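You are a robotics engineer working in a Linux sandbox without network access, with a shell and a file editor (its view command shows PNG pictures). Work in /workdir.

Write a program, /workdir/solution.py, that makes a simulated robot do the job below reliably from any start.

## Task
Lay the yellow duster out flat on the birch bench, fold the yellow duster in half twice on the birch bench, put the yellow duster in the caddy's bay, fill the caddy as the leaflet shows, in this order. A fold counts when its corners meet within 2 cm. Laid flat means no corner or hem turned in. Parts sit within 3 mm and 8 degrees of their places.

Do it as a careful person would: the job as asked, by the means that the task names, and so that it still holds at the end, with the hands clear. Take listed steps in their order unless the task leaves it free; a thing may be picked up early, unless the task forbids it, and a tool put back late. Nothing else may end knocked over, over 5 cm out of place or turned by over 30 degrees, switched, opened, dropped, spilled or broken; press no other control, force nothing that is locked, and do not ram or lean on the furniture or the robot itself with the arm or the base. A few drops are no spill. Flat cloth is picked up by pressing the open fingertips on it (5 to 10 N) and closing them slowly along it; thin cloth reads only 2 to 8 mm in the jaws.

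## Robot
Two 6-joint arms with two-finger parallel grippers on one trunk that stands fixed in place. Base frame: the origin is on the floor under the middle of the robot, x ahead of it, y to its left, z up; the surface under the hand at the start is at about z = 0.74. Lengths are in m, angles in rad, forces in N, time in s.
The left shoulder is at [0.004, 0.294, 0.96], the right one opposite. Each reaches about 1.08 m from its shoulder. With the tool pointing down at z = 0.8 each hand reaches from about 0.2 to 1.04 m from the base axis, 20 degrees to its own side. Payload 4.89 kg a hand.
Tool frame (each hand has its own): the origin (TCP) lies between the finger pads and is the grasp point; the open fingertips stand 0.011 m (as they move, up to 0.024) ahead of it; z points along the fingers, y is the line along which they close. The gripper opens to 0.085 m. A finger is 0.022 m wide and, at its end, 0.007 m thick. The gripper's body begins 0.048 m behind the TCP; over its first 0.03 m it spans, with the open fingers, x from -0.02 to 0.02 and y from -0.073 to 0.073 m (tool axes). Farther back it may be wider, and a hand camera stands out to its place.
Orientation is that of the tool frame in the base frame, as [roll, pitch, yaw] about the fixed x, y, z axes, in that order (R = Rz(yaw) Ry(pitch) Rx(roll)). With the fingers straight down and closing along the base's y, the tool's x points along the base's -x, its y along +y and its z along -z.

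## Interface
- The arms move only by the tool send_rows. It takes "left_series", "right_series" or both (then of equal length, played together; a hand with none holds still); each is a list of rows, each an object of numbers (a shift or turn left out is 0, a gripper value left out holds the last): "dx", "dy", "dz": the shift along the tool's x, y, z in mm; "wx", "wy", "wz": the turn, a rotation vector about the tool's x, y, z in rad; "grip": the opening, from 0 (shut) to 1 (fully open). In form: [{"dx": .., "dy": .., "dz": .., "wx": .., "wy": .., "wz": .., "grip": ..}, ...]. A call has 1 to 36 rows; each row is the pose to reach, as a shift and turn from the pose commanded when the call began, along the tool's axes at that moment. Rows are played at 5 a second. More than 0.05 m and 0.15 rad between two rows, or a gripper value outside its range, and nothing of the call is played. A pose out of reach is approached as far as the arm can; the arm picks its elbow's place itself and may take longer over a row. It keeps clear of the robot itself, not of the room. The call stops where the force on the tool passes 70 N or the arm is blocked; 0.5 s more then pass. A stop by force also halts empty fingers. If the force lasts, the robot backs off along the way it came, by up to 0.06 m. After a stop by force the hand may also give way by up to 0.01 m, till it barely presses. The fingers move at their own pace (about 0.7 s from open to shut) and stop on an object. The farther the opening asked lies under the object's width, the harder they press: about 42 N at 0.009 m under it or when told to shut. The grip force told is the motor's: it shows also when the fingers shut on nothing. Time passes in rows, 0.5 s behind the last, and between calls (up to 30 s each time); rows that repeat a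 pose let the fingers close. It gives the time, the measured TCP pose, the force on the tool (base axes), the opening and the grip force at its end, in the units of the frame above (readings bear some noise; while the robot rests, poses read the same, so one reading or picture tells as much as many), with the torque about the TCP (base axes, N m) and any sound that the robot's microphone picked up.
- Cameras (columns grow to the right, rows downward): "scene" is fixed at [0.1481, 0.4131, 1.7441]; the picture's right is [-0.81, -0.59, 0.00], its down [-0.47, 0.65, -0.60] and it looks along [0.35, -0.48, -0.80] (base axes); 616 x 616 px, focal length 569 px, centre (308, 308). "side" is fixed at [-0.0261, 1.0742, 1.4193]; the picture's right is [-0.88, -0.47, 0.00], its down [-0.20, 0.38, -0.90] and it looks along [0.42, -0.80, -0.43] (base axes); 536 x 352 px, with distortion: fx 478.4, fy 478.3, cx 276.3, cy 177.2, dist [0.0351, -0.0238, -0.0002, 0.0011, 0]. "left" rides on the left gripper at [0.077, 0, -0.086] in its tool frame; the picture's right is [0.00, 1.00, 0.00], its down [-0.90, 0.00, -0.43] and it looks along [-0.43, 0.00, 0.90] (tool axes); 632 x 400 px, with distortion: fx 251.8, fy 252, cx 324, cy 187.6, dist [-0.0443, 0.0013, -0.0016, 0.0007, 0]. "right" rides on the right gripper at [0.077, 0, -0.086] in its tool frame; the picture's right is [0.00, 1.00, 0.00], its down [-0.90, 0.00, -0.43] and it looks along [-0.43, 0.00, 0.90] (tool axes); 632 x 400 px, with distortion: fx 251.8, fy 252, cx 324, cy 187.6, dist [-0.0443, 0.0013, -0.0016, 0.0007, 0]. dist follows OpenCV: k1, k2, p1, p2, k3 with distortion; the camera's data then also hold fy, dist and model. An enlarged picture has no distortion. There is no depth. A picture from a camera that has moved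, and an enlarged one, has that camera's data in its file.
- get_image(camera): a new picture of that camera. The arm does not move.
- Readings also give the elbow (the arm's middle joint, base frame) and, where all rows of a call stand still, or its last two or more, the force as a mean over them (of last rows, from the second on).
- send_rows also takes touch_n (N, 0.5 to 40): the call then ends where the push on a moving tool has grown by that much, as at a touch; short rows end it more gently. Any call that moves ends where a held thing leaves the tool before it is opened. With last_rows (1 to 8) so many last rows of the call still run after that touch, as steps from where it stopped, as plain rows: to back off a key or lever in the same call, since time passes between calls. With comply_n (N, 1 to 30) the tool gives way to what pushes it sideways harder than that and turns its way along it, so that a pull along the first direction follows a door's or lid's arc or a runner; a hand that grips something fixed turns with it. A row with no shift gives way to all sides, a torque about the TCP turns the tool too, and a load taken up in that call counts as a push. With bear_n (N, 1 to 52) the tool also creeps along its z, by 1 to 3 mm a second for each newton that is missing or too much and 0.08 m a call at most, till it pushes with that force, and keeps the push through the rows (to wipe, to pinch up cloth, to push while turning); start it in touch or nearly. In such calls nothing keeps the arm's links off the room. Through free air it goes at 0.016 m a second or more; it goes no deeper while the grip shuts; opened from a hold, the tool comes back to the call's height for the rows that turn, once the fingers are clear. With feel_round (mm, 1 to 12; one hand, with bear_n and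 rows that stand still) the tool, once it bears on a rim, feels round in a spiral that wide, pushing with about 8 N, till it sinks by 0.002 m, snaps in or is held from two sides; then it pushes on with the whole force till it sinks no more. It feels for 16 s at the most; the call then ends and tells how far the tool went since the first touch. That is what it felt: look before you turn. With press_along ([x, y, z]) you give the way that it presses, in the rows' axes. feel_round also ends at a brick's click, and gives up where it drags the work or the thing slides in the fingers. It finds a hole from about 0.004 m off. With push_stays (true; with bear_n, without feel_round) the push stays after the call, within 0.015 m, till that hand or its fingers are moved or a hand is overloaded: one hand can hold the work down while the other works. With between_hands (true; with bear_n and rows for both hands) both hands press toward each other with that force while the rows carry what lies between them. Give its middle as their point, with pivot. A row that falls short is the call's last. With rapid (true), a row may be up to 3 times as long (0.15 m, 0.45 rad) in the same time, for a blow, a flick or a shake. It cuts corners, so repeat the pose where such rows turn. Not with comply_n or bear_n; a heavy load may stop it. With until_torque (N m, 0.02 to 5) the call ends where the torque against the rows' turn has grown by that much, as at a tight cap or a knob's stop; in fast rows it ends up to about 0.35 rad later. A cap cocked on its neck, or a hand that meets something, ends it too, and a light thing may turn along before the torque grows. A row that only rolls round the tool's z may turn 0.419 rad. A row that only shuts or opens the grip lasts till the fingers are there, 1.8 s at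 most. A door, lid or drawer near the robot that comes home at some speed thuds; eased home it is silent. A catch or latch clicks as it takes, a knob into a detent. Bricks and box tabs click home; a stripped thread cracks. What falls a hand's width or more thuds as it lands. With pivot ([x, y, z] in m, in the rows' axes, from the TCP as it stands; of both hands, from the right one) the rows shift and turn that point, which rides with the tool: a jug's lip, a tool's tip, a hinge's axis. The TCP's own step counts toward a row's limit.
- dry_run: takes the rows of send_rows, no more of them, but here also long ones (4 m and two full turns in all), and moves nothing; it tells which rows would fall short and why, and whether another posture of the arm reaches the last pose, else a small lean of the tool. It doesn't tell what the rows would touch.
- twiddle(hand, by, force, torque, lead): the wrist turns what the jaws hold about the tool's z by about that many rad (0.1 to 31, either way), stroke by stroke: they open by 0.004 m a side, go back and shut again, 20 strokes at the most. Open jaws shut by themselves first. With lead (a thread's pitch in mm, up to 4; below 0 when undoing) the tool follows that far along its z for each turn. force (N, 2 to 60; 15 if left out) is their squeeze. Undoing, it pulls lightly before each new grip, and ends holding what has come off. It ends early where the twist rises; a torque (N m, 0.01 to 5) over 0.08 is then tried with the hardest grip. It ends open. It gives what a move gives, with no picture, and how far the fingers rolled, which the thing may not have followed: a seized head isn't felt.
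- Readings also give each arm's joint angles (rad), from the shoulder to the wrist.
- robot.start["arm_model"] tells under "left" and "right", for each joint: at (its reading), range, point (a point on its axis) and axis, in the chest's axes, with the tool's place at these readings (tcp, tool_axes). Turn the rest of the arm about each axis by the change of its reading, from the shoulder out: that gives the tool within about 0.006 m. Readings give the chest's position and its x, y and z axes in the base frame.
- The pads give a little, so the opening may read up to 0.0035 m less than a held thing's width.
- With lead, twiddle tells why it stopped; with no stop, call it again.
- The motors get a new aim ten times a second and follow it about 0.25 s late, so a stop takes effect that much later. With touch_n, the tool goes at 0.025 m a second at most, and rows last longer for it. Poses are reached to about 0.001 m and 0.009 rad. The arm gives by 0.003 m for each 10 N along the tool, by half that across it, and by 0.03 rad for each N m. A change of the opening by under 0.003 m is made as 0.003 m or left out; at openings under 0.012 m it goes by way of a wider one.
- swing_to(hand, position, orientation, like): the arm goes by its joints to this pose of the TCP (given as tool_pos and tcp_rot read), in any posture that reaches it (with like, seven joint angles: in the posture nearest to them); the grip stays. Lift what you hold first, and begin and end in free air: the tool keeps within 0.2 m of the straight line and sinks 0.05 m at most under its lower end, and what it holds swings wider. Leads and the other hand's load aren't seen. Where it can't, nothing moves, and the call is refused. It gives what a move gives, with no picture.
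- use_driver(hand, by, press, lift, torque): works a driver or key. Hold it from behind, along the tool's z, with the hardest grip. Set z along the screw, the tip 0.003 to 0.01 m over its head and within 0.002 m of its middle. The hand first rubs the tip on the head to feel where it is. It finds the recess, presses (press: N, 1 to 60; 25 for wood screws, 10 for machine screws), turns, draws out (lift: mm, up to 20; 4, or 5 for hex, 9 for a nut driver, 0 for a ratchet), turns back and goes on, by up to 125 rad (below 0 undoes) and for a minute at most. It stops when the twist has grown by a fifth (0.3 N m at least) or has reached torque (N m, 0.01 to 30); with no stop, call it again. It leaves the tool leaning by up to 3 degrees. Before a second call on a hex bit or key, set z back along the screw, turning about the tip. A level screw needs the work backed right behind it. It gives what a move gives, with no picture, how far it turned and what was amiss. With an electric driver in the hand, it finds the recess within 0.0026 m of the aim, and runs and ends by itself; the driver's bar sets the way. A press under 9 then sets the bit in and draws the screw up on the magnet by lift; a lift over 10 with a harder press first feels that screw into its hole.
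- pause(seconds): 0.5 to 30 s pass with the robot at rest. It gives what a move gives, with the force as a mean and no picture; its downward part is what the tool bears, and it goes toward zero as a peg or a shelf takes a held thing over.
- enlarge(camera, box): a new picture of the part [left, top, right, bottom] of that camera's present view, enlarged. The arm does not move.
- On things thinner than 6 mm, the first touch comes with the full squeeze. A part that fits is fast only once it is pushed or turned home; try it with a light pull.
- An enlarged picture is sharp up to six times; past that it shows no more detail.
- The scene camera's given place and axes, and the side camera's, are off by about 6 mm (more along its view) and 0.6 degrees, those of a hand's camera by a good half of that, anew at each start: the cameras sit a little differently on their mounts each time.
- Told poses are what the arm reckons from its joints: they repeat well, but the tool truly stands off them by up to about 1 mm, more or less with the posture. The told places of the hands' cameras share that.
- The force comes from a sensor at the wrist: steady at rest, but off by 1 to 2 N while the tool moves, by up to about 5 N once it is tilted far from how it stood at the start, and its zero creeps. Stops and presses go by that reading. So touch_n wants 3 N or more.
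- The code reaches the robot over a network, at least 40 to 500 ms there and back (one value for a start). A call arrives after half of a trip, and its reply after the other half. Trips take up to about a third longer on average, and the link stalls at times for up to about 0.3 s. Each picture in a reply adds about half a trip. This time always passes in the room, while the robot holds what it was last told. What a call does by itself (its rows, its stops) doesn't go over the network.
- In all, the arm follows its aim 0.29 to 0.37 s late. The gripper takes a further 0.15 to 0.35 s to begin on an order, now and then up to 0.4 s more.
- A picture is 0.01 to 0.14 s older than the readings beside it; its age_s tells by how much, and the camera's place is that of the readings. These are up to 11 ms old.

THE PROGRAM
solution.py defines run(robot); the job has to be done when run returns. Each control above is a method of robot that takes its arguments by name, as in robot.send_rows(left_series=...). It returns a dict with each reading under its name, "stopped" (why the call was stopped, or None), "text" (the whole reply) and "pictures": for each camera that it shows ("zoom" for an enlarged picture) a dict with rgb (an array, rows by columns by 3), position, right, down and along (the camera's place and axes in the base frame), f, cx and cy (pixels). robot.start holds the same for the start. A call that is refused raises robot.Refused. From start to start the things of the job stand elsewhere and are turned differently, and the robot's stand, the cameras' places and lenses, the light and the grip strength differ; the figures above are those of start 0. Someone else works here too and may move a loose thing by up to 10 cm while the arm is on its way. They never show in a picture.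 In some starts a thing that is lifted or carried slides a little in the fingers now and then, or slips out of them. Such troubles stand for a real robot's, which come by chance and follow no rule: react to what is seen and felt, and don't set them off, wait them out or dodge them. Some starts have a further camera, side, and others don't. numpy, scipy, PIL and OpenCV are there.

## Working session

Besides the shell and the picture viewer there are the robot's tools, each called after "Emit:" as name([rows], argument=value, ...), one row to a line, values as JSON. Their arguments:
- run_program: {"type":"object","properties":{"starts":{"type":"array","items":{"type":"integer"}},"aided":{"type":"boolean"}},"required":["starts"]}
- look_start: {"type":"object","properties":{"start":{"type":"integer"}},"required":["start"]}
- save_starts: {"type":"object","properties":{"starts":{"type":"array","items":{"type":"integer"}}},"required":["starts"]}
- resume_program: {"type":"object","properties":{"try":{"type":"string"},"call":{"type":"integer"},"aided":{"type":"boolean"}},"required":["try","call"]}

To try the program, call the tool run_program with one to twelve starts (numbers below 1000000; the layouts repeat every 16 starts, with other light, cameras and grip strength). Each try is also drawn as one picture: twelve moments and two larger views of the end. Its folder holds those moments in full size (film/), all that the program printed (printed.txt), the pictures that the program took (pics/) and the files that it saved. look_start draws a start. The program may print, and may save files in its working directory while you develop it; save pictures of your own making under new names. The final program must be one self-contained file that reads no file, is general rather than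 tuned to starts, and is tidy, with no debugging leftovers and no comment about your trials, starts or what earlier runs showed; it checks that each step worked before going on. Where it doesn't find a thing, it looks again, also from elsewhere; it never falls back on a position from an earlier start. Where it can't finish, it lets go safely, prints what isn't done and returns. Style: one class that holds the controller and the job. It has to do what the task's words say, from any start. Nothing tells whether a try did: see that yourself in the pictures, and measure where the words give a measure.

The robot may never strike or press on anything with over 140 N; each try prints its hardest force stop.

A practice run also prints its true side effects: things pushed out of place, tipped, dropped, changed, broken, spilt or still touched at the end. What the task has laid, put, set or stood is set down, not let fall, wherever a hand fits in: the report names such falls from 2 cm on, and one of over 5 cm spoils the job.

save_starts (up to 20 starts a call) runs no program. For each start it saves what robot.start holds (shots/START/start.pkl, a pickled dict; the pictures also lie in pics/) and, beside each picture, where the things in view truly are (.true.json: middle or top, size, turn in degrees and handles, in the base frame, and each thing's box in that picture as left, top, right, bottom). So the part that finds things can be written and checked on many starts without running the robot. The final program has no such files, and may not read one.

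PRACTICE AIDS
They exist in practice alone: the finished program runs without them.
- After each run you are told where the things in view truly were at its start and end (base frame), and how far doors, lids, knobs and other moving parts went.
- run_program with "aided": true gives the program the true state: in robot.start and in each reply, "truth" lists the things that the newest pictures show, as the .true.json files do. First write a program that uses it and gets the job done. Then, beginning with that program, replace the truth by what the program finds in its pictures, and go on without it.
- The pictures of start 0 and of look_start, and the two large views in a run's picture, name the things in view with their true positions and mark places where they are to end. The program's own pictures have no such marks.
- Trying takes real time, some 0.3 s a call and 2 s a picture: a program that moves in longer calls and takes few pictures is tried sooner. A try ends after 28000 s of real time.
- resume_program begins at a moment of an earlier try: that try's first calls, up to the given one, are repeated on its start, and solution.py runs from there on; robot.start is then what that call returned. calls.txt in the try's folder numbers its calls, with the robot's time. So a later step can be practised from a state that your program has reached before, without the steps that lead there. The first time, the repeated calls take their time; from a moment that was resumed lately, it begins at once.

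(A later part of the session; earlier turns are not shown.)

Emit:
run_program(starts=[112,113,114,115,116,117,118,119,120,121,122,123], aided=true)

```text
start 112: the program ran to its end; ended at 677 s after 374 calls; force stops 0; side effects: none; picture: runs/045_start112/film.png
truly, at the start (base frame, m): yellow duster middle [0.462, 0.335, 0.758], its own corners [[0.462, 0.3, 0.741], [0.361, 0.349, 0.751], [0.391, 0.268, 0.77], [0.593, 0.308, 0.741]], 29% lying open; birch bench top [0.685, 0.07, 0.74], turned 90.0 degrees; caddy's bay top [0.522, 0.105, 0.747], turned -40.0 degrees; finishing caddy middle [0.479, 0.053, 0.754], turned -40.0 degrees; pine stain bottle middle [0.529, -0.273, 0.783], turned -105.0 degrees; cherry stain bottle middle [0.432, -0.406, 0.752], turned 2.0 degrees; mahogany stain bottle middle [0.37, -0.171, 0.783], turned -170.0 degrees; walnut stain bottle middle [0.302, -0.306, 0.752], turned -90.0 degrees; ebony stain bottle middle [0.435, -0.335, 0.783], turned 110.0 degrees; clear wax jar middle [0.374, -0.246, 0.772], turned -3.0 degrees; dark wax jar middle [0.51, -0.205, 0.772], turned -90.0 degrees; gilt cream jar middle [0.44, -0.27, 0.772], turned -90.0 degrees; stubby wax brush middle [0.58, -0.238, 0.81], turned -90.0 degrees; stubby wax brush middle [0.58, -0.302, 0.81], turned -90.0 degrees; stain board middle [0.475, -0.27, 0.756], turned -90.0 degrees; caddy leaflet middle [0.799, 0.128, 0.873], turned -97.0 degrees
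truly, at the end (base frame, m): yellow duster middle [0.453, 0.378, 0.742], its own corners [[0.32, 0.267, 0.741], [0.587, 0.25, 0.741], [0.579, 0.493, 0.741], [0.315, 0.507, 0.741]], 92% lying open; birch bench top [0.685, 0.07, 0.74], turned 90.0 degrees; caddy's bay top [0.522, 0.104, 0.747], turned -40.0 degrees; finishing caddy middle [0.479, 0.053, 0.754], turned -40.0 degrees; pine stain bottle middle [0.529, -0.273, 0.783], turned -105.0 degrees; cherry stain bottle middle [0.432, -0.406, 0.752], turned 2.0 degrees; mahogany stain bottle middle [0.37, -0.171, 0.783], turned -170.0 degrees; walnut stain bottle middle [0.302, -0.306, 0.752], turned -90.0 degrees; ebony stain bottle middle [0.435, -0.335, 0.783], turned 110.0 degrees; clear wax jar middle [0.374, -0.246, 0.772], turned -3.0 degrees; dark wax jar middle [0.51, -0.205, 0.772], turned -90.0 degrees; gilt cream jar middle [0.44, -0.27, 0.772], turned -90.0 degrees; stubby wax brush middle [0.58, -0.238, 0.81], turned -90.0 degrees; stubby wax brush middle [0.58, -0.302, 0.81], turned -90.0 degrees; stain board middle [0.475, -0.27, 0.756], turned -90.0 degrees; teal t-shirt middle [0.653, 0.595, 0.774], its own corners (two of the hem, then the upper outer ends) [[0.722, 0.595, 0.742], [0.666, 0.595, 0.741], [0.625, 0.689, 0.741], [0.712, 0.513, 0.745]], the middle of its top edge [0.562, 0.601, 0.741], 21% lying open

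start 113: the program ran to its end; ended at 640 s after 604 calls; force stops 0; side effects: none; picture: runs/045_start113/film.png
truly, at the start (base frame, m): yellow duster middle [0.619, 0.317, 0.757], its own corners [[0.61, 0.28, 0.741], [0.542, 0.321, 0.741], [0.64, 0.234, 0.753], [0.755, 0.308, 0.741]], 28% lying open; birch bench top [0.785, 0.07, 0.74], turned 90.0 degrees; caddy's bay top [0.663, -0.04, 0.747], turned -93.0 degrees; finishing caddy middle [0.596, -0.036, 0.754], turned -93.0 degrees; pine stain bottle middle [0.391, -0.202, 0.752], turned -85.0 degrees; cherry stain bottle middle [0.599, -0.264, 0.783], turned -97.0 degrees; mahogany stain bottle middle [0.449, -0.282, 0.783], turned 129.0 degrees; walnut stain bottle middle [0.746, -0.178, 0.752], turned -89.0 degrees; ebony stain bottle middle [0.479, -0.238, 0.783], turned -180.0 degrees; clear wax jar middle [0.476, -0.42, 0.759], turned -3.0 degrees; dark wax jar middle [0.569, -0.336, 0.772], turned 140.0 degrees; gilt cream jar middle [0.648, -0.364, 0.772], turned 82.0 degrees; stubby wax brush middle [0.68, -0.238, 0.81], turned -90.0 degrees; stubby wax brush middle [0.68, -0.302, 0.81], turned -90.0 degrees; stain board middle [0.575, -0.27, 0.756], turned -90.0 degrees; caddy leaflet middle [0.906, 0.075, 0.873], turned -86.0 degrees
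truly, at the end (base frame, m): yellow duster middle [0.609, 0.28, 0.747], its own corners [[0.676, 0.138, 0.741], [0.675, 0.367, 0.764], [0.666, 0.397, 0.748], [0.438, 0.265, 0.743]], 60% lying open; birch bench top [0.785, 0.07, 0.74], turned 90.0 degrees; caddy's bay top [0.663, -0.04, 0.747], turned -93.0 degrees; finishing caddy middle [0.596, -0.036, 0.754], turned -93.0 degrees; pine stain bottle middle [0.391, -0.202, 0.752], turned -85.0 degrees; cherry stain bottle middle [0.599, -0.264, 0.783], turned -97.0 degrees; mahogany stain bottle middle [0.449, -0.282, 0.783], turned 129.0 degrees; walnut stain bottle middle [0.746, -0.178, 0.752], turned -89.0 degrees; ebony stain bottle middle [0.479, -0.238, 0.783], turned -180.0 degrees; clear wax jar middle [0.476, -0.42, 0.759], turned -3.0 degrees; dark wax jar middle [0.569, -0.336, 0.772], turned 140.0 degrees; gilt cream jar middle [0.648, -0.364, 0.772], turned 82.0 degrees; stubby wax brush middle [0.68, -0.238, 0.81], turned -90.0 degrees; stubby wax brush middle [0.68, -0.302, 0.81], turned -90.0 degrees; stain board middle [0.575, -0.27, 0.756], turned -90.0 degrees; teal t-shirt middle [0.754, 0.595, 0.774], its own corners (two of the hem, then the upper outer ends) [[0.823, 0.595, 0.742], [0.766, 0.595, 0.741], [0.725, 0.689, 0.741], [0.813, 0.513, 0.745]], the middle of its top edge [0.663, 0.6, 0.741], 21% lying open

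start 114: the program ran to its end; ended at 636 s after 282 calls; force stops 0; side effects: none; picture: runs/045_start114/film.png
truly, at the start (base frame, m): yellow duster middle [0.564, 0.318, 0.753], its own corners [[0.543, 0.283, 0.741], [0.468, 0.325, 0.741], [0.623, 0.28, 0.764], [0.702, 0.315, 0.741]], 28% lying open; birch bench top [0.685, 0.07, 0.74], turned 90.0 degrees; caddy's bay top [0.538, 0.026, 0.747], turned -83.0 degrees; finishing caddy middle [0.471, 0.018, 0.754], turned -83.0 degrees; pine stain bottle middle [0.307, -0.283, 0.752], turned 90.0 degrees; cherry stain bottle middle [0.645, -0.187, 0.752], turned 89.0 degrees; mahogany stain bottle middle [0.5, -0.176, 0.783], turned -108.0 degrees; walnut stain bottle middle [0.643, -0.343, 0.752], turned 88.0 degrees; ebony stain bottle middle [0.427, -0.267, 0.783], turned 143.0 degrees; clear wax jar middle [0.353, -0.224, 0.772], turned -81.0 degrees; dark wax jar middle [0.485, -0.339, 0.772], turned -111.0 degrees; gilt cream jar middle [0.513, -0.24, 0.772], turned -21.0 degrees; stubby wax brush middle [0.58, -0.238, 0.81], turned -90.0 degrees; stubby wax brush middle [0.58, -0.302, 0.81], turned -90.0 degrees; stain board middle [0.475, -0.27, 0.756], turned -90.0 degrees; caddy leaflet middle [0.812, 0.062, 0.873], turned -85.0 degrees
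truly, at the end (base frame, m): yellow duster middle [0.456, 0.334, 0.742], its own corners [[0.332, 0.185, 0.743], [0.601, 0.21, 0.743], [0.579, 0.482, 0.741], [0.312, 0.455, 0.744]], 96% lying open; birch bench top [0.685, 0.07, 0.74], turned 90.0 degrees; caddy's bay top [0.538, 0.026, 0.747], turned -83.0 degrees; finishing caddy middle [0.471, 0.018, 0.754], turned -83.0 degrees; pine stain bottle middle [0.307, -0.283, 0.752], turned 90.0 degrees; cherry stain bottle middle [0.645, -0.187, 0.752], turned 89.0 degrees; mahogany stain bottle middle [0.5, -0.176, 0.783], turned -108.0 degrees; walnut stain bottle middle [0.643, -0.343, 0.752], turned 88.0 degrees; ebony stain bottle middle [0.427, -0.267, 0.783], turned 143.0 degrees; clear wax jar middle [0.353, -0.224, 0.772], turned -81.0 degrees; dark wax jar middle [0.485, -0.339, 0.772], turned -111.0 degrees; gilt cream jar middle [0.513, -0.24, 0.772], turned -21.0 degrees; stubby wax brush middle [0.58, -0.238, 0.81], turned -90.0 degrees; stubby wax brush middle [0.58, -0.302, 0.81], turned -90.0 degrees; stain board middle [0.475, -0.27, 0.756], turned -90.0 degrees; teal t-shirt middle [0.653, 0.595, 0.774], its own corners (two of the hem, then the upper outer ends) [[0.722, 0.595, 0.742], [0.666, 0.595, 0.741], [0.625, 0.689, 0.741], [0.712, 0.513, 0.745]], the middle of its top edge [0.562, 0.601, 0.741], 21% lying open

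start 115: the program ran to its end; ended at 633 s after 247 calls; force stops 0; side effects: none; picture: runs/045_start115/film.png
truly, at the start (base frame, m): yellow duster middle [0.637, 0.338, 0.758], its own corners [[0.622, 0.297, 0.741], [0.554, 0.33, 0.741], [0.678, 0.313, 0.776], [0.766, 0.309, 0.741]], 25% lying open; birch bench top [0.785, 0.07, 0.74], turned 90.0 degrees; caddy's bay top [0.643, -0.033, 0.747], turned -92.0 degrees; finishing caddy middle [0.576, -0.031, 0.754], turned -92.0 degrees; pine stain bottle middle [0.556, -0.332, 0.783], turned -113.0 degrees; cherry stain bottle middle [0.585, -0.413, 0.752], turned 0.0 degrees; mahogany stain bottle middle [0.475, -0.228, 0.783], turned 139.0 degrees; walnut stain bottle middle [0.523, -0.416, 0.752], turned -7.0 degrees; ebony stain bottle middle [0.407, -0.278, 0.752], turned -90.0 degrees; clear wax jar middle [0.406, -0.405, 0.759], turned -25.0 degrees; dark wax jar middle [0.748, -0.402, 0.759], turned -132.0 degrees; gilt cream jar middle [0.54, -0.27, 0.772], turned -90.0 degrees; stubby wax brush middle [0.68, -0.238, 0.81], turned -90.0 degrees; stubby wax brush middle [0.68, -0.302, 0.81], turned -90.0 degrees; stain board middle [0.575, -0.27, 0.756], turned -90.0 degrees; caddy leaflet middle [0.911, -0.036, 0.873], turned -97.0 degrees
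truly, at the end (base frame, m): yellow duster middle [0.541, 0.26, 0.741], its own corners [[0.396, 0.39, 0.741], [0.414, 0.116, 0.742], [0.686, 0.136, 0.741], [0.669, 0.405, 0.741]], 97% lying open; birch bench top [0.785, 0.07, 0.74], turned 90.0 degrees; caddy's bay top [0.643, -0.033, 0.747], turned -92.0 degrees; finishing caddy middle [0.576, -0.031, 0.754], turned -92.0 degrees; pine stain bottle middle [0.556, -0.332, 0.783], turned -113.0 degrees; cherry stain bottle middle [0.585, -0.413, 0.752], turned 0.0 degrees; mahogany stain bottle middle [0.475, -0.228, 0.783], turned 139.0 degrees; walnut stain bottle middle [0.523, -0.416, 0.752], turned -7.0 degrees; ebony stain bottle middle [0.407, -0.278, 0.752], turned -90.0 degrees; clear wax jar middle [0.406, -0.405, 0.759], turned -25.0 degrees; dark wax jar middle [0.748, -0.402, 0.759], turned -132.0 degrees; gilt cream jar middle [0.54, -0.27, 0.772], turned -90.0 degrees; stubby wax brush middle [0.68, -0.238, 0.81], turned -90.0 degrees; stubby wax brush middle [0.68, -0.302, 0.81], turned -90.0 degrees; stain board middle [0.575, -0.27, 0.756], turned -90.0 degrees; teal t-shirt middle [0.754, 0.595, 0.774], its own corners (two of the hem, then the upper outer ends) [[0.823, 0.595, 0.742], [0.766, 0.595, 0.741], [0.725, 0.689, 0.741], [0.813, 0.513, 0.745]], the middle of its top edge [0.663, 0.6, 0.741], 21% lying open

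start 116: the program ran to its end; ended at 701 s after 719 calls; force stops 0; side effects: none; picture: runs/045_start116/film.png
truly, at the start (base frame, m): yellow duster middle [0.628, 0.272, 0.755], its own corners [[0.626, 0.248, 0.741], [0.516, 0.257, 0.743], [0.605, 0.319, 0.77], [0.721, 0.241, 0.741]], 23% lying open; birch bench top [0.785, 0.02, 0.74], turned 90.0 degrees; caddy's bay top [0.65, 0.024, 0.747], turned -85.0 degrees; finishing caddy middle [0.583, 0.018, 0.754], turned -85.0 degrees; pine stain bottle middle [0.497, -0.31, 0.783], turned -16.0 degrees; cherry stain bottle middle [0.541, -0.235, 0.783], turned 113.0 degrees; mahogany stain bottle middle [0.59, -0.37, 0.783], turned 111.0 degrees; walnut stain bottle middle [0.632, -0.239, 0.783], turned -135.0 degrees; ebony stain bottle middle [0.699, -0.226, 0.783], turned 118.0 degrees; clear wax jar middle [0.496, -0.376, 0.772], turned -92.0 degrees; dark wax jar middle [0.632, -0.315, 0.772], turned -17.0 degrees; gilt cream jar middle [0.563, -0.314, 0.772], turned -92.0 degrees; stubby wax brush middle [0.704, -0.287, 0.81], turned -92.0 degrees; stubby wax brush middle [0.702, -0.351, 0.81], turned -92.0 degrees; caddy leaflet middle [0.907, -0.069, 0.873], turned -90.0 degrees; stain board middle [0.598, -0.315, 0.756], turned -92.0 degrees
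truly, at the end (base frame, m): yellow duster middle [0.626, 0.258, 0.75], its own corners [[0.528, 0.327, 0.743], [0.704, 0.214, 0.741], [0.692, 0.218, 0.741], [0.697, 0.216, 0.742]], 27% lying open; birch bench top [0.785, 0.02, 0.74], turned 90.0 degrees; caddy's bay top [0.614, -0.056, 0.747], turned -85.0 degrees; finishing caddy middle [0.547, -0.062, 0.754], turned -85.0 degrees; pine stain bottle middle [0.497, -0.31, 0.783], turned -16.0 degrees; cherry stain bottle middle [0.541, -0.235, 0.783], turned 113.0 degrees; mahogany stain bottle middle [0.59, -0.37, 0.783], turned 111.0 degrees; walnut stain bottle middle [0.632, -0.239, 0.783], turned -135.0 degrees; ebony stain bottle middle [0.699, -0.226, 0.783], turned 118.0 degrees; clear wax jar middle [0.496, -0.376, 0.772], turned -92.0 degrees; dark wax jar middle [0.632, -0.315, 0.772], turned -17.0 degrees; gilt cream jar middle [0.563, -0.314, 0.772], turned -92.0 degrees; stubby wax brush middle [0.704, -0.287, 0.81], turned -92.0 degrees; stubby wax brush middle [0.702, -0.351, 0.81], turned -92.0 degrees; teal t-shirt middle [0.753, 0.545, 0.774], its own corners (two of the hem, then the upper outer ends) [[0.822, 0.545, 0.742], [0.766, 0.545, 0.741], [0.725, 0.639, 0.741], [0.812, 0.463, 0.745]], the middle of its top edge [0.662, 0.551, 0.741], 21% lying open; stain board middle [0.598, -0.315, 0.756], turned -92.0 degrees

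start 117: the program ran to its end; ended at 700 s after 283 calls; force stops 0; side effects: none; picture: runs/045_start117/film.png
truly, at the start (base frame, m): yellow duster middle [0.561, 0.275, 0.756], its own corners [[0.574, 0.267, 0.741], [0.474, 0.256, 0.76], [0.479, 0.232, 0.757], [0.703, 0.278, 0.741]], 29% lying open; birch bench top [0.785, 0.07, 0.74], turned 90.0 degrees; caddy's bay top [0.665, 0.027, 0.747], turned -90.0 degrees; finishing caddy middle [0.598, 0.027, 0.754], turned -90.0 degrees; pine stain bottle middle [0.637, -0.41, 0.752], turned 6.0 degrees; cherry stain bottle middle [0.571, -0.368, 0.783], turned 6.0 degrees; mahogany stain bottle middle [0.395, -0.197, 0.752], turned -89.0 degrees; walnut stain bottle middle [0.631, -0.223, 0.783], turned 59.0 degrees; ebony stain bottle middle [0.568, -0.218, 0.783], turned 80.0 degrees; clear wax jar middle [0.394, -0.275, 0.759], turned -89.0 degrees; dark wax jar middle [0.762, -0.187, 0.759], turned 88.0 degrees; gilt cream jar middle [0.45, -0.343, 0.772], turned -163.0 degrees; stubby wax brush middle [0.68, -0.238, 0.81], turned -90.0 degrees; stubby wax brush middle [0.68, -0.302, 0.81], turned -90.0 degrees; stain board middle [0.575, -0.27, 0.756], turned -90.0 degrees; caddy leaflet middle [0.924, 0.025, 0.873], turned -89.0 degrees
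truly, at the end (base frame, m): yellow duster middle [0.607, 0.212, 0.751], its own corners [[0.659, 0.371, 0.742], [0.563, 0.165, 0.764], [0.597, 0.11, 0.748], [0.482, 0.238, 0.742]], 50% lying open; birch bench top [0.785, 0.07, 0.74], turned 90.0 degrees; caddy's bay top [0.665, 0.027, 0.747], turned -90.0 degrees; finishing caddy middle [0.598, 0.027, 0.754], turned -90.0 degrees; pine stain bottle middle [0.637, -0.41, 0.752], turned 6.0 degrees; cherry stain bottle middle [0.571, -0.368, 0.783], turned 6.0 degrees; mahogany stain bottle middle [0.395, -0.197, 0.752], turned -89.0 degrees; walnut stain bottle middle [0.631, -0.223, 0.783], turned 59.0 degrees; ebony stain bottle middle [0.568, -0.218, 0.783], turned 80.0 degrees; clear wax jar middle [0.394, -0.275, 0.759], turned -89.0 degrees; dark wax jar middle [0.762, -0.187, 0.759], turned 88.0 degrees; gilt cream jar middle [0.45, -0.343, 0.772], turned -163.0 degrees; stubby wax brush middle [0.68, -0.238, 0.81], turned -90.0 degrees; stubby wax brush middle [0.68, -0.302, 0.81], turned -90.0 degrees; stain board middle [0.575, -0.27, 0.756], turned -90.0 degrees; teal t-shirt middle [0.754, 0.595, 0.774], its own corners (two of the hem, then the upper outer ends) [[0.823, 0.595, 0.742], [0.766, 0.595, 0.741], [0.725, 0.689, 0.741], [0.813, 0.513, 0.745]], the middle of its top edge [0.663, 0.6, 0.741], 21% lying open

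start 118: the program ran to its end; ended at 662 s after 268 calls; force stops 0; side effects: none; picture: runs/045_start118/film.png
truly, at the start (base frame, m): yellow duster middle [0.546, 0.308, 0.755], its own corners [[0.557, 0.287, 0.741], [0.465, 0.302, 0.77], [0.462, 0.249, 0.755], [0.666, 0.28, 0.741]], 31% lying open; birch bench top [0.685, 0.07, 0.74], turned 90.0 degrees; caddy's bay top [0.553, 0.011, 0.747], turned -99.0 degrees; finishing caddy middle [0.487, 0.022, 0.754], turned -99.0 degrees; pine stain bottle middle [0.443, -0.336, 0.783], turned -147.0 degrees; cherry stain bottle middle [0.532, -0.347, 0.783], turned 83.0 degrees; mahogany stain bottle middle [0.301, -0.175, 0.752], turned -97.0 degrees; walnut stain bottle middle [0.347, -0.28, 0.783], turned -76.0 degrees; ebony stain bottle middle [0.435, -0.182, 0.783], turned -122.0 degrees; clear wax jar middle [0.343, -0.344, 0.772], turned 28.0 degrees; dark wax jar middle [0.506, -0.255, 0.772], turned 28.0 degrees; gilt cream jar middle [0.42, -0.249, 0.772], turned 124.0 degrees; stubby wax brush middle [0.58, -0.238, 0.81], turned -90.0 degrees; stubby wax brush middle [0.58, -0.302, 0.81], turned -90.0 degrees; caddy leaflet middle [0.816, 0.001, 0.873], turned -82.0 degrees; stain board middle [0.475, -0.27, 0.756], turned -90.0 degrees
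truly, at the end (base frame, m): yellow duster middle [0.531, 0.325, 0.747], its own corners [[0.606, 0.26, 0.761], [0.459, 0.415, 0.741], [0.605, 0.27, 0.741], [0.594, 0.251, 0.744]], 30% lying open; birch bench top [0.685, 0.07, 0.74], turned 90.0 degrees; caddy's bay top [0.553, 0.011, 0.747], turned -99.0 degrees; finishing caddy middle [0.487, 0.022, 0.754], turned -99.0 degrees; pine stain bottle middle [0.443, -0.336, 0.783], turned -147.0 degrees; cherry stain bottle middle [0.532, -0.347, 0.783], turned 83.0 degrees; mahogany stain bottle middle [0.301, -0.175, 0.752], turned -97.0 degrees; walnut stain bottle middle [0.347, -0.28, 0.783], turned -76.0 degrees; ebony stain bottle middle [0.435, -0.182, 0.783], turned -122.0 degrees; clear wax jar middle [0.343, -0.344, 0.772], turned 28.0 degrees; dark wax jar middle [0.506, -0.255, 0.772], turned 28.0 degrees; gilt cream jar middle [0.42, -0.249, 0.772], turned 124.0 degrees; stubby wax brush middle [0.58, -0.238, 0.81], turned -90.0 degrees; stubby wax brush middle [0.58, -0.302, 0.81], turned -90.0 degrees; teal t-shirt middle [0.653, 0.595, 0.774], its own corners (two of the hem, then the upper outer ends) [[0.722, 0.595, 0.742], [0.666, 0.595, 0.741], [0.625, 0.689, 0.741], [0.712, 0.513, 0.745]], the middle of its top edge [0.562, 0.601, 0.741], 21% lying open; stain board middle [0.475, -0.27, 0.756], turned -90.0 degrees

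start 119: the program ran to its end; ended at 644 s after 267 calls; force stops 0; side effects: none; picture: runs/045_start119/film.png
truly, at the start (base frame, m): yellow duster middle [0.557, 0.267, 0.754], its own corners [[0.544, 0.231, 0.741], [0.465, 0.274, 0.741], [0.483, 0.222, 0.767], [0.705, 0.248, 0.741]], 32% lying open; birch bench top [0.735, 0.07, 0.74], turned 90.0 degrees; caddy's bay top [0.479, -0.004, 0.747], turned 86.0 degrees; finishing caddy middle [0.546, -0.008, 0.754], turned 86.0 degrees; pine stain bottle middle [0.636, -0.187, 0.783], turned 86.0 degrees; cherry stain bottle middle [0.554, -0.138, 0.765], turned -174.0 degrees; mahogany stain bottle middle [0.574, -0.237, 0.783], turned -46.0 degrees; walnut stain bottle middle [0.682, -0.415, 0.752], turned -1.0 degrees; ebony stain bottle middle [0.483, -0.297, 0.783], turned 103.0 degrees; clear wax jar middle [0.492, -0.196, 0.772], turned -109.0 degrees; dark wax jar middle [0.559, -0.344, 0.772], turned -10.0 degrees; gilt cream jar middle [0.347, -0.201, 0.759], turned 86.0 degrees; stubby wax brush middle [0.637, -0.239, 0.81], turned -92.0 degrees; stubby wax brush middle [0.635, -0.303, 0.81], turned -92.0 degrees; stain board middle [0.531, -0.267, 0.756], turned -92.0 degrees; caddy leaflet middle [0.861, 0.074, 0.873], turned -86.0 degrees
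truly, at the end (base frame, m): yellow duster middle [0.547, 0.336, 0.747], its own corners [[0.543, 0.421, 0.741], [0.406, 0.294, 0.741], [0.616, 0.182, 0.743], [0.621, 0.288, 0.741]], 51% lying open; birch bench top [0.735, 0.07, 0.74], turned 90.0 degrees; caddy's bay top [0.461, 0.019, 0.747], turned 95.0 degrees; finishing caddy middle [0.528, 0.025, 0.754], turned 95.0 degrees; pine stain bottle middle [0.636, -0.187, 0.783], turned 86.0 degrees; cherry stain bottle middle [0.557, -0.135, 0.752], turned 178.0 degrees; mahogany stain bottle middle [0.574, -0.237, 0.783], turned -46.0 degrees; walnut stain bottle middle [0.682, -0.415, 0.752], turned -1.0 degrees; ebony stain bottle middle [0.483, -0.297, 0.783], turned 103.0 degrees; clear wax jar middle [0.492, -0.196, 0.772], turned -109.0 degrees; dark wax jar middle [0.559, -0.344, 0.772], turned -10.0 degrees; gilt cream jar middle [0.347, -0.201, 0.759], turned 86.0 degrees; stubby wax brush middle [0.637, -0.239, 0.81], turned -92.0 degrees; stubby wax brush middle [0.635, -0.303, 0.81], turned -92.0 degrees; stain board middle [0.531, -0.267, 0.756], turned -92.0 degrees; teal t-shirt middle [0.704, 0.595, 0.774], its own corners (two of the hem, then the upper outer ends) [[0.773, 0.595, 0.742], [0.716, 0.595, 0.741], [0.675, 0.689, 0.741], [0.763, 0.513, 0.745]], the middle of its top edge [0.613, 0.6, 0.741], 21% lying open

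start 120: the program ran to its end; ended at 672 s after 494 calls; force stops 0; side effects: none; picture: runs/045_start120/film.png
truly, at the start (base frame, m): yellow duster middle [0.491, 0.196, 0.756], its own corners [[0.501, 0.173, 0.751], [0.404, 0.172, 0.764], [0.41, 0.18, 0.758], [0.625, 0.194, 0.741]], 27% lying open; birch bench top [0.735, -0.03, 0.74], turned 90.0 degrees; caddy's bay top [0.549, -0.137, 0.747], turned -173.0 degrees; finishing caddy middle [0.541, -0.07, 0.754], turned -173.0 degrees; pine stain bottle middle [0.647, -0.507, 0.752], turned 5.0 degrees; cherry stain bottle middle [0.652, -0.28, 0.783], turned 148.0 degrees; mahogany stain bottle middle [0.487, -0.347, 0.783], turned 131.0 degrees; walnut stain bottle middle [0.508, -0.299, 0.783], turned -49.0 degrees; ebony stain bottle middle [0.562, -0.372, 0.783], turned -19.0 degrees; clear wax jar middle [0.391, -0.518, 0.759], turned 180.0 degrees; dark wax jar middle [0.488, -0.465, 0.772], turned 72.0 degrees; gilt cream jar middle [0.413, -0.377, 0.772], turned -62.0 degrees; stubby wax brush middle [0.63, -0.338, 0.81], turned -90.0 degrees; stubby wax brush middle [0.63, -0.402, 0.81], turned -90.0 degrees; stain board middle [0.525, -0.37, 0.756], turned -90.0 degrees; caddy leaflet middle [0.857, -0.029, 0.873], turned -81.0 degrees
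truly, at the end (base frame, m): yellow duster middle [0.543, -0.134, 0.751], its own corners [[0.471, -0.184, 0.754], [0.499, -0.177, 0.762], [0.473, -0.207, 0.749], [0.475, -0.207, 0.752]], 27% lying open; birch bench top [0.735, -0.03, 0.74], turned 90.0 degrees; caddy's bay top [0.549, -0.137, 0.747], turned -173.0 degrees; finishing caddy middle [0.541, -0.07, 0.754], turned -173.0 degrees; pine stain bottle middle [0.647, -0.507, 0.752], turned 5.0 degrees; cherry stain bottle middle [0.652, -0.28, 0.783], turned 148.0 degrees; mahogany stain bottle middle [0.487, -0.347, 0.783], turned 131.0 degrees; walnut stain bottle middle [0.508, -0.299, 0.783], turned -49.0 degrees; ebony stain bottle middle [0.562, -0.372, 0.783], turned -19.0 degrees; clear wax jar middle [0.391, -0.518, 0.759], turned 180.0 degrees; dark wax jar middle [0.488, -0.465, 0.772], turned 72.0 degrees; gilt cream jar middle [0.413, -0.377, 0.772], turned -62.0 degrees; stubby wax brush middle [0.63, -0.338, 0.81], turned -90.0 degrees; stubby wax brush middle [0.63, -0.402, 0.81], turned -90.0 degrees; caddy leaflet middle [0.857, -0.029, 0.873], turned -81.0 degrees; stain board middle [0.525, -0.37, 0.756], turned -90.0 degrees

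start 121: the program ran to its end; ended at 632 s after 254 calls; force stops 0; side effects: none; picture: runs/045_start121/film.png
truly, at the start (base frame, m): yellow duster middle [0.53, 0.322, 0.755], its own corners [[0.533, 0.299, 0.754], [0.447, 0.319, 0.74], [0.525, 0.258, 0.762], [0.664, 0.295, 0.741]], 27% lying open; birch bench top [0.785, 0.07, 0.74], turned 90.0 degrees; caddy's bay top [0.628, -0.016, 0.747], turned -87.0 degrees; finishing caddy middle [0.561, -0.019, 0.754], turned -87.0 degrees; pine stain bottle middle [0.525, -0.297, 0.783], turned 20.0 degrees; cherry stain bottle middle [0.538, -0.368, 0.783], turned -136.0 degrees; mahogany stain bottle middle [0.724, -0.171, 0.752], turned -93.0 degrees; walnut stain bottle middle [0.619, -0.404, 0.752], turned 4.0 degrees; ebony stain bottle middle [0.474, -0.246, 0.783], turned 121.0 degrees; clear wax jar middle [0.692, -0.404, 0.759], turned 7.0 degrees; dark wax jar middle [0.611, -0.284, 0.772], turned -4.0 degrees; gilt cream jar middle [0.438, -0.321, 0.772], turned 10.0 degrees; stubby wax brush middle [0.664, -0.232, 0.81], turned -86.0 degrees; stubby wax brush middle [0.669, -0.295, 0.81], turned -86.0 degrees; stain board middle [0.562, -0.272, 0.756], turned -86.0 degrees; caddy leaflet middle [0.912, 0.08, 0.873], turned -85.0 degrees
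truly, at the end (base frame, m): yellow duster middle [0.598, 0.303, 0.748], its own corners [[0.486, 0.285, 0.741], [0.498, 0.315, 0.741], [0.568, 0.219, 0.741], [0.583, 0.202, 0.742]], 32% lying open; birch bench top [0.785, 0.07, 0.74], turned 90.0 degrees; caddy's bay top [0.628, -0.016, 0.747], turned -87.0 degrees; finishing caddy middle [0.561, -0.019, 0.754], turned -87.0 degrees; pine stain bottle middle [0.525, -0.297, 0.783], turned 20.0 degrees; cherry stain bottle middle [0.538, -0.368, 0.783], turned -136.0 degrees; mahogany stain bottle middle [0.724, -0.171, 0.752], turned -93.0 degrees; walnut stain bottle middle [0.619, -0.404, 0.752], turned 4.0 degrees; ebony stain bottle middle [0.474, -0.246, 0.783], turned 121.0 degrees; clear wax jar middle [0.692, -0.404, 0.759], turned 7.0 degrees; dark wax jar middle [0.611, -0.284, 0.772], turned -4.0 degrees; gilt cream jar middle [0.438, -0.321, 0.772], turned 10.0 degrees; stubby wax brush middle [0.664, -0.232, 0.81], turned -86.0 degrees; stubby wax brush middle [0.669, -0.295, 0.81], turned -86.0 degrees; teal t-shirt middle [0.753, 0.595, 0.774], its own corners (two of the hem, then the upper outer ends) [[0.822, 0.595, 0.742], [0.766, 0.595, 0.741], [0.725, 0.689, 0.741], [0.812, 0.513, 0.745]], the middle of its top edge [0.662, 0.601, 0.741], 21% lying open; stain board middle [0.562, -0.272, 0.756], turned -86.0 degrees

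start 122: the program ran to its end; ended at 626 s after 311 calls; force stops 0; side effects: none; picture: runs/045_start122/film.png
truly, at the start (base frame, m): yellow duster middle [0.517, 0.228, 0.756], its own corners [[0.521, 0.203, 0.744], [0.434, 0.223, 0.741], [0.528, 0.167, 0.766], [0.654, 0.203, 0.741]], 29% lying open; birch bench top [0.685, 0.02, 0.74], turned 90.0 degrees; caddy's bay top [0.417, -0.087, 0.747], turned 176.0 degrees; finishing caddy middle [0.421, -0.02, 0.754], turned 176.0 degrees; pine stain bottle middle [0.391, -0.357, 0.783], turned -82.0 degrees; cherry stain bottle middle [0.453, -0.412, 0.783], turned 93.0 degrees; mahogany stain bottle middle [0.458, -0.261, 0.783], turned -150.0 degrees; walnut stain bottle middle [0.558, -0.407, 0.783], turned 169.0 degrees; ebony stain bottle middle [0.488, -0.342, 0.783], turned -11.0 degrees; clear wax jar middle [0.376, -0.414, 0.772], turned 133.0 degrees; dark wax jar middle [0.593, -0.254, 0.772], turned -109.0 degrees; gilt cream jar middle [0.348, -0.249, 0.772], turned -50.0 degrees; stubby wax brush middle [0.583, -0.304, 0.81], turned -93.0 degrees; stubby wax brush middle [0.58, -0.368, 0.81], turned -93.0 degrees; caddy leaflet middle [0.786, 0.079, 0.873], turned -83.0 degrees; stain board middle [0.477, -0.331, 0.756], turned -93.0 degrees
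truly, at the end (base frame, m): yellow duster middle [0.424, 0.278, 0.742], its own corners [[0.263, 0.38, 0.739], [0.324, 0.16, 0.778], [0.588, 0.172, 0.744], [0.533, 0.436, 0.741]], 95% lying open; birch bench top [0.685, 0.02, 0.74], turned 90.0 degrees; caddy's bay top [0.417, -0.087, 0.747], turned 176.0 degrees; finishing caddy middle [0.421, -0.02, 0.754], turned 176.0 degrees; pine stain bottle middle [0.391, -0.357, 0.783], turned -82.0 degrees; cherry stain bottle middle [0.453, -0.412, 0.783], turned 93.0 degrees; mahogany stain bottle middle [0.458, -0.261, 0.783], turned -150.0 degrees; walnut stain bottle middle [0.558, -0.407, 0.783], turned 169.0 degrees; ebony stain bottle middle [0.488, -0.342, 0.783], turned -11.0 degrees; clear wax jar middle [0.376, -0.414, 0.772], turned 133.0 degrees; dark wax jar middle [0.593, -0.254, 0.772], turned -109.0 degrees; gilt cream jar middle [0.348, -0.249, 0.772], turned -50.0 degrees; stubby wax brush middle [0.583, -0.304, 0.81], turned -93.0 degrees; stubby wax brush middle [0.58, -0.368, 0.81], turned -93.0 degrees; stain board middle [0.477, -0.331, 0.756], turned -93.0 degrees; teal t-shirt middle [0.653, 0.545, 0.774], its own corners (two of the hem, then the upper outer ends) [[0.722, 0.545, 0.742], [0.666, 0.545, 0.741], [0.625, 0.639, 0.741], [0.712, 0.463, 0.745]], the middle of its top edge [0.562, 0.551, 0.741], 21% lying open

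start 123: the program ran to its end; ended at 748 s after 340 calls; force stops 0; side effects: none; picture: runs/045_start123/film.png
truly, at the start (base frame, m): yellow duster middle [0.528, 0.302, 0.753], its own corners [[0.513, 0.263, 0.741], [0.453, 0.311, 0.741], [0.585, 0.351, 0.744], [0.662, 0.277, 0.741]], 25% lying open; birch bench top [0.685, 0.07, 0.74], turned 90.0 degrees; caddy's bay top [0.551, -0.001, 0.747], turned -94.0 degrees; finishing caddy middle [0.484, 0.004, 0.754], turned -94.0 degrees; pine stain bottle middle [0.568, -0.349, 0.783], turned 7.0 degrees; cherry stain bottle middle [0.529, -0.309, 0.783], turned 73.0 degrees; mahogany stain bottle middle [0.429, -0.133, 0.752], turned -179.0 degrees; walnut stain bottle middle [0.476, -0.352, 0.783], turned -165.0 degrees; ebony stain bottle middle [0.517, -0.165, 0.783], turned 54.0 degrees; clear wax jar middle [0.513, -0.24, 0.772], turned -127.0 degrees; dark wax jar middle [0.286, -0.264, 0.759], turned -88.0 degrees; gilt cream jar middle [0.43, -0.215, 0.772], turned -108.0 degrees; stubby wax brush middle [0.569, -0.231, 0.81], turned -89.0 degrees; stubby wax brush middle [0.57, -0.295, 0.81], turned -89.0 degrees; caddy leaflet middle [0.777, -0.006, 0.873], turned -88.0 degrees; stain board middle [0.464, -0.266, 0.756], turned -89.0 degrees
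truly, at the end (base frame, m): yellow duster middle [0.4, 0.246, 0.743], its own corners [[0.33, 0.304, 0.741], [0.337, 0.299, 0.745], [0.323, 0.295, 0.744], [0.321, 0.301, 0.742]], 26% lying open; birch bench top [0.685, 0.07, 0.74], turned 90.0 degrees; caddy's bay top [0.551, -0.001, 0.747], turned -94.0 degrees; finishing caddy middle [0.484, 0.004, 0.754], turned -94.0 degrees; pine stain bottle middle [0.568, -0.349, 0.783], turned 7.0 degrees; cherry stain bottle middle [0.529, -0.309, 0.783], turned 73.0 degrees; mahogany stain bottle middle [0.429, -0.133, 0.752], turned -179.0 degrees; walnut stain bottle middle [0.476, -0.352, 0.783], turned -165.0 degrees; ebony stain bottle middle [0.517, -0.165, 0.783], turned 54.0 degrees; clear wax jar middle [0.513, -0.24, 0.772], turned -127.0 degrees; dark wax jar middle [0.286, -0.264, 0.759], turned -88.0 degrees; gilt cream jar middle [0.43, -0.215, 0.772], turned -108.0 degrees; stubby wax brush middle [0.569, -0.231, 0.81], turned -89.0 degrees; stubby wax brush middle [0.57, -0.295, 0.81], turned -89.0 degrees; stain board middle [0.464, -0.266, 0.756], turned -89.0 degrees; teal t-shirt middle [0.653, 0.595, 0.774], its own corners (two of the hem, then the upper outer ends) [[0.722, 0.595, 0.742], [0.666, 0.595, 0.741], [0.625, 0.689, 0.741], [0.712, 0.513, 0.745]], the middle of its top edge [0.562, 0.601, 0.741], 21% lying open
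```

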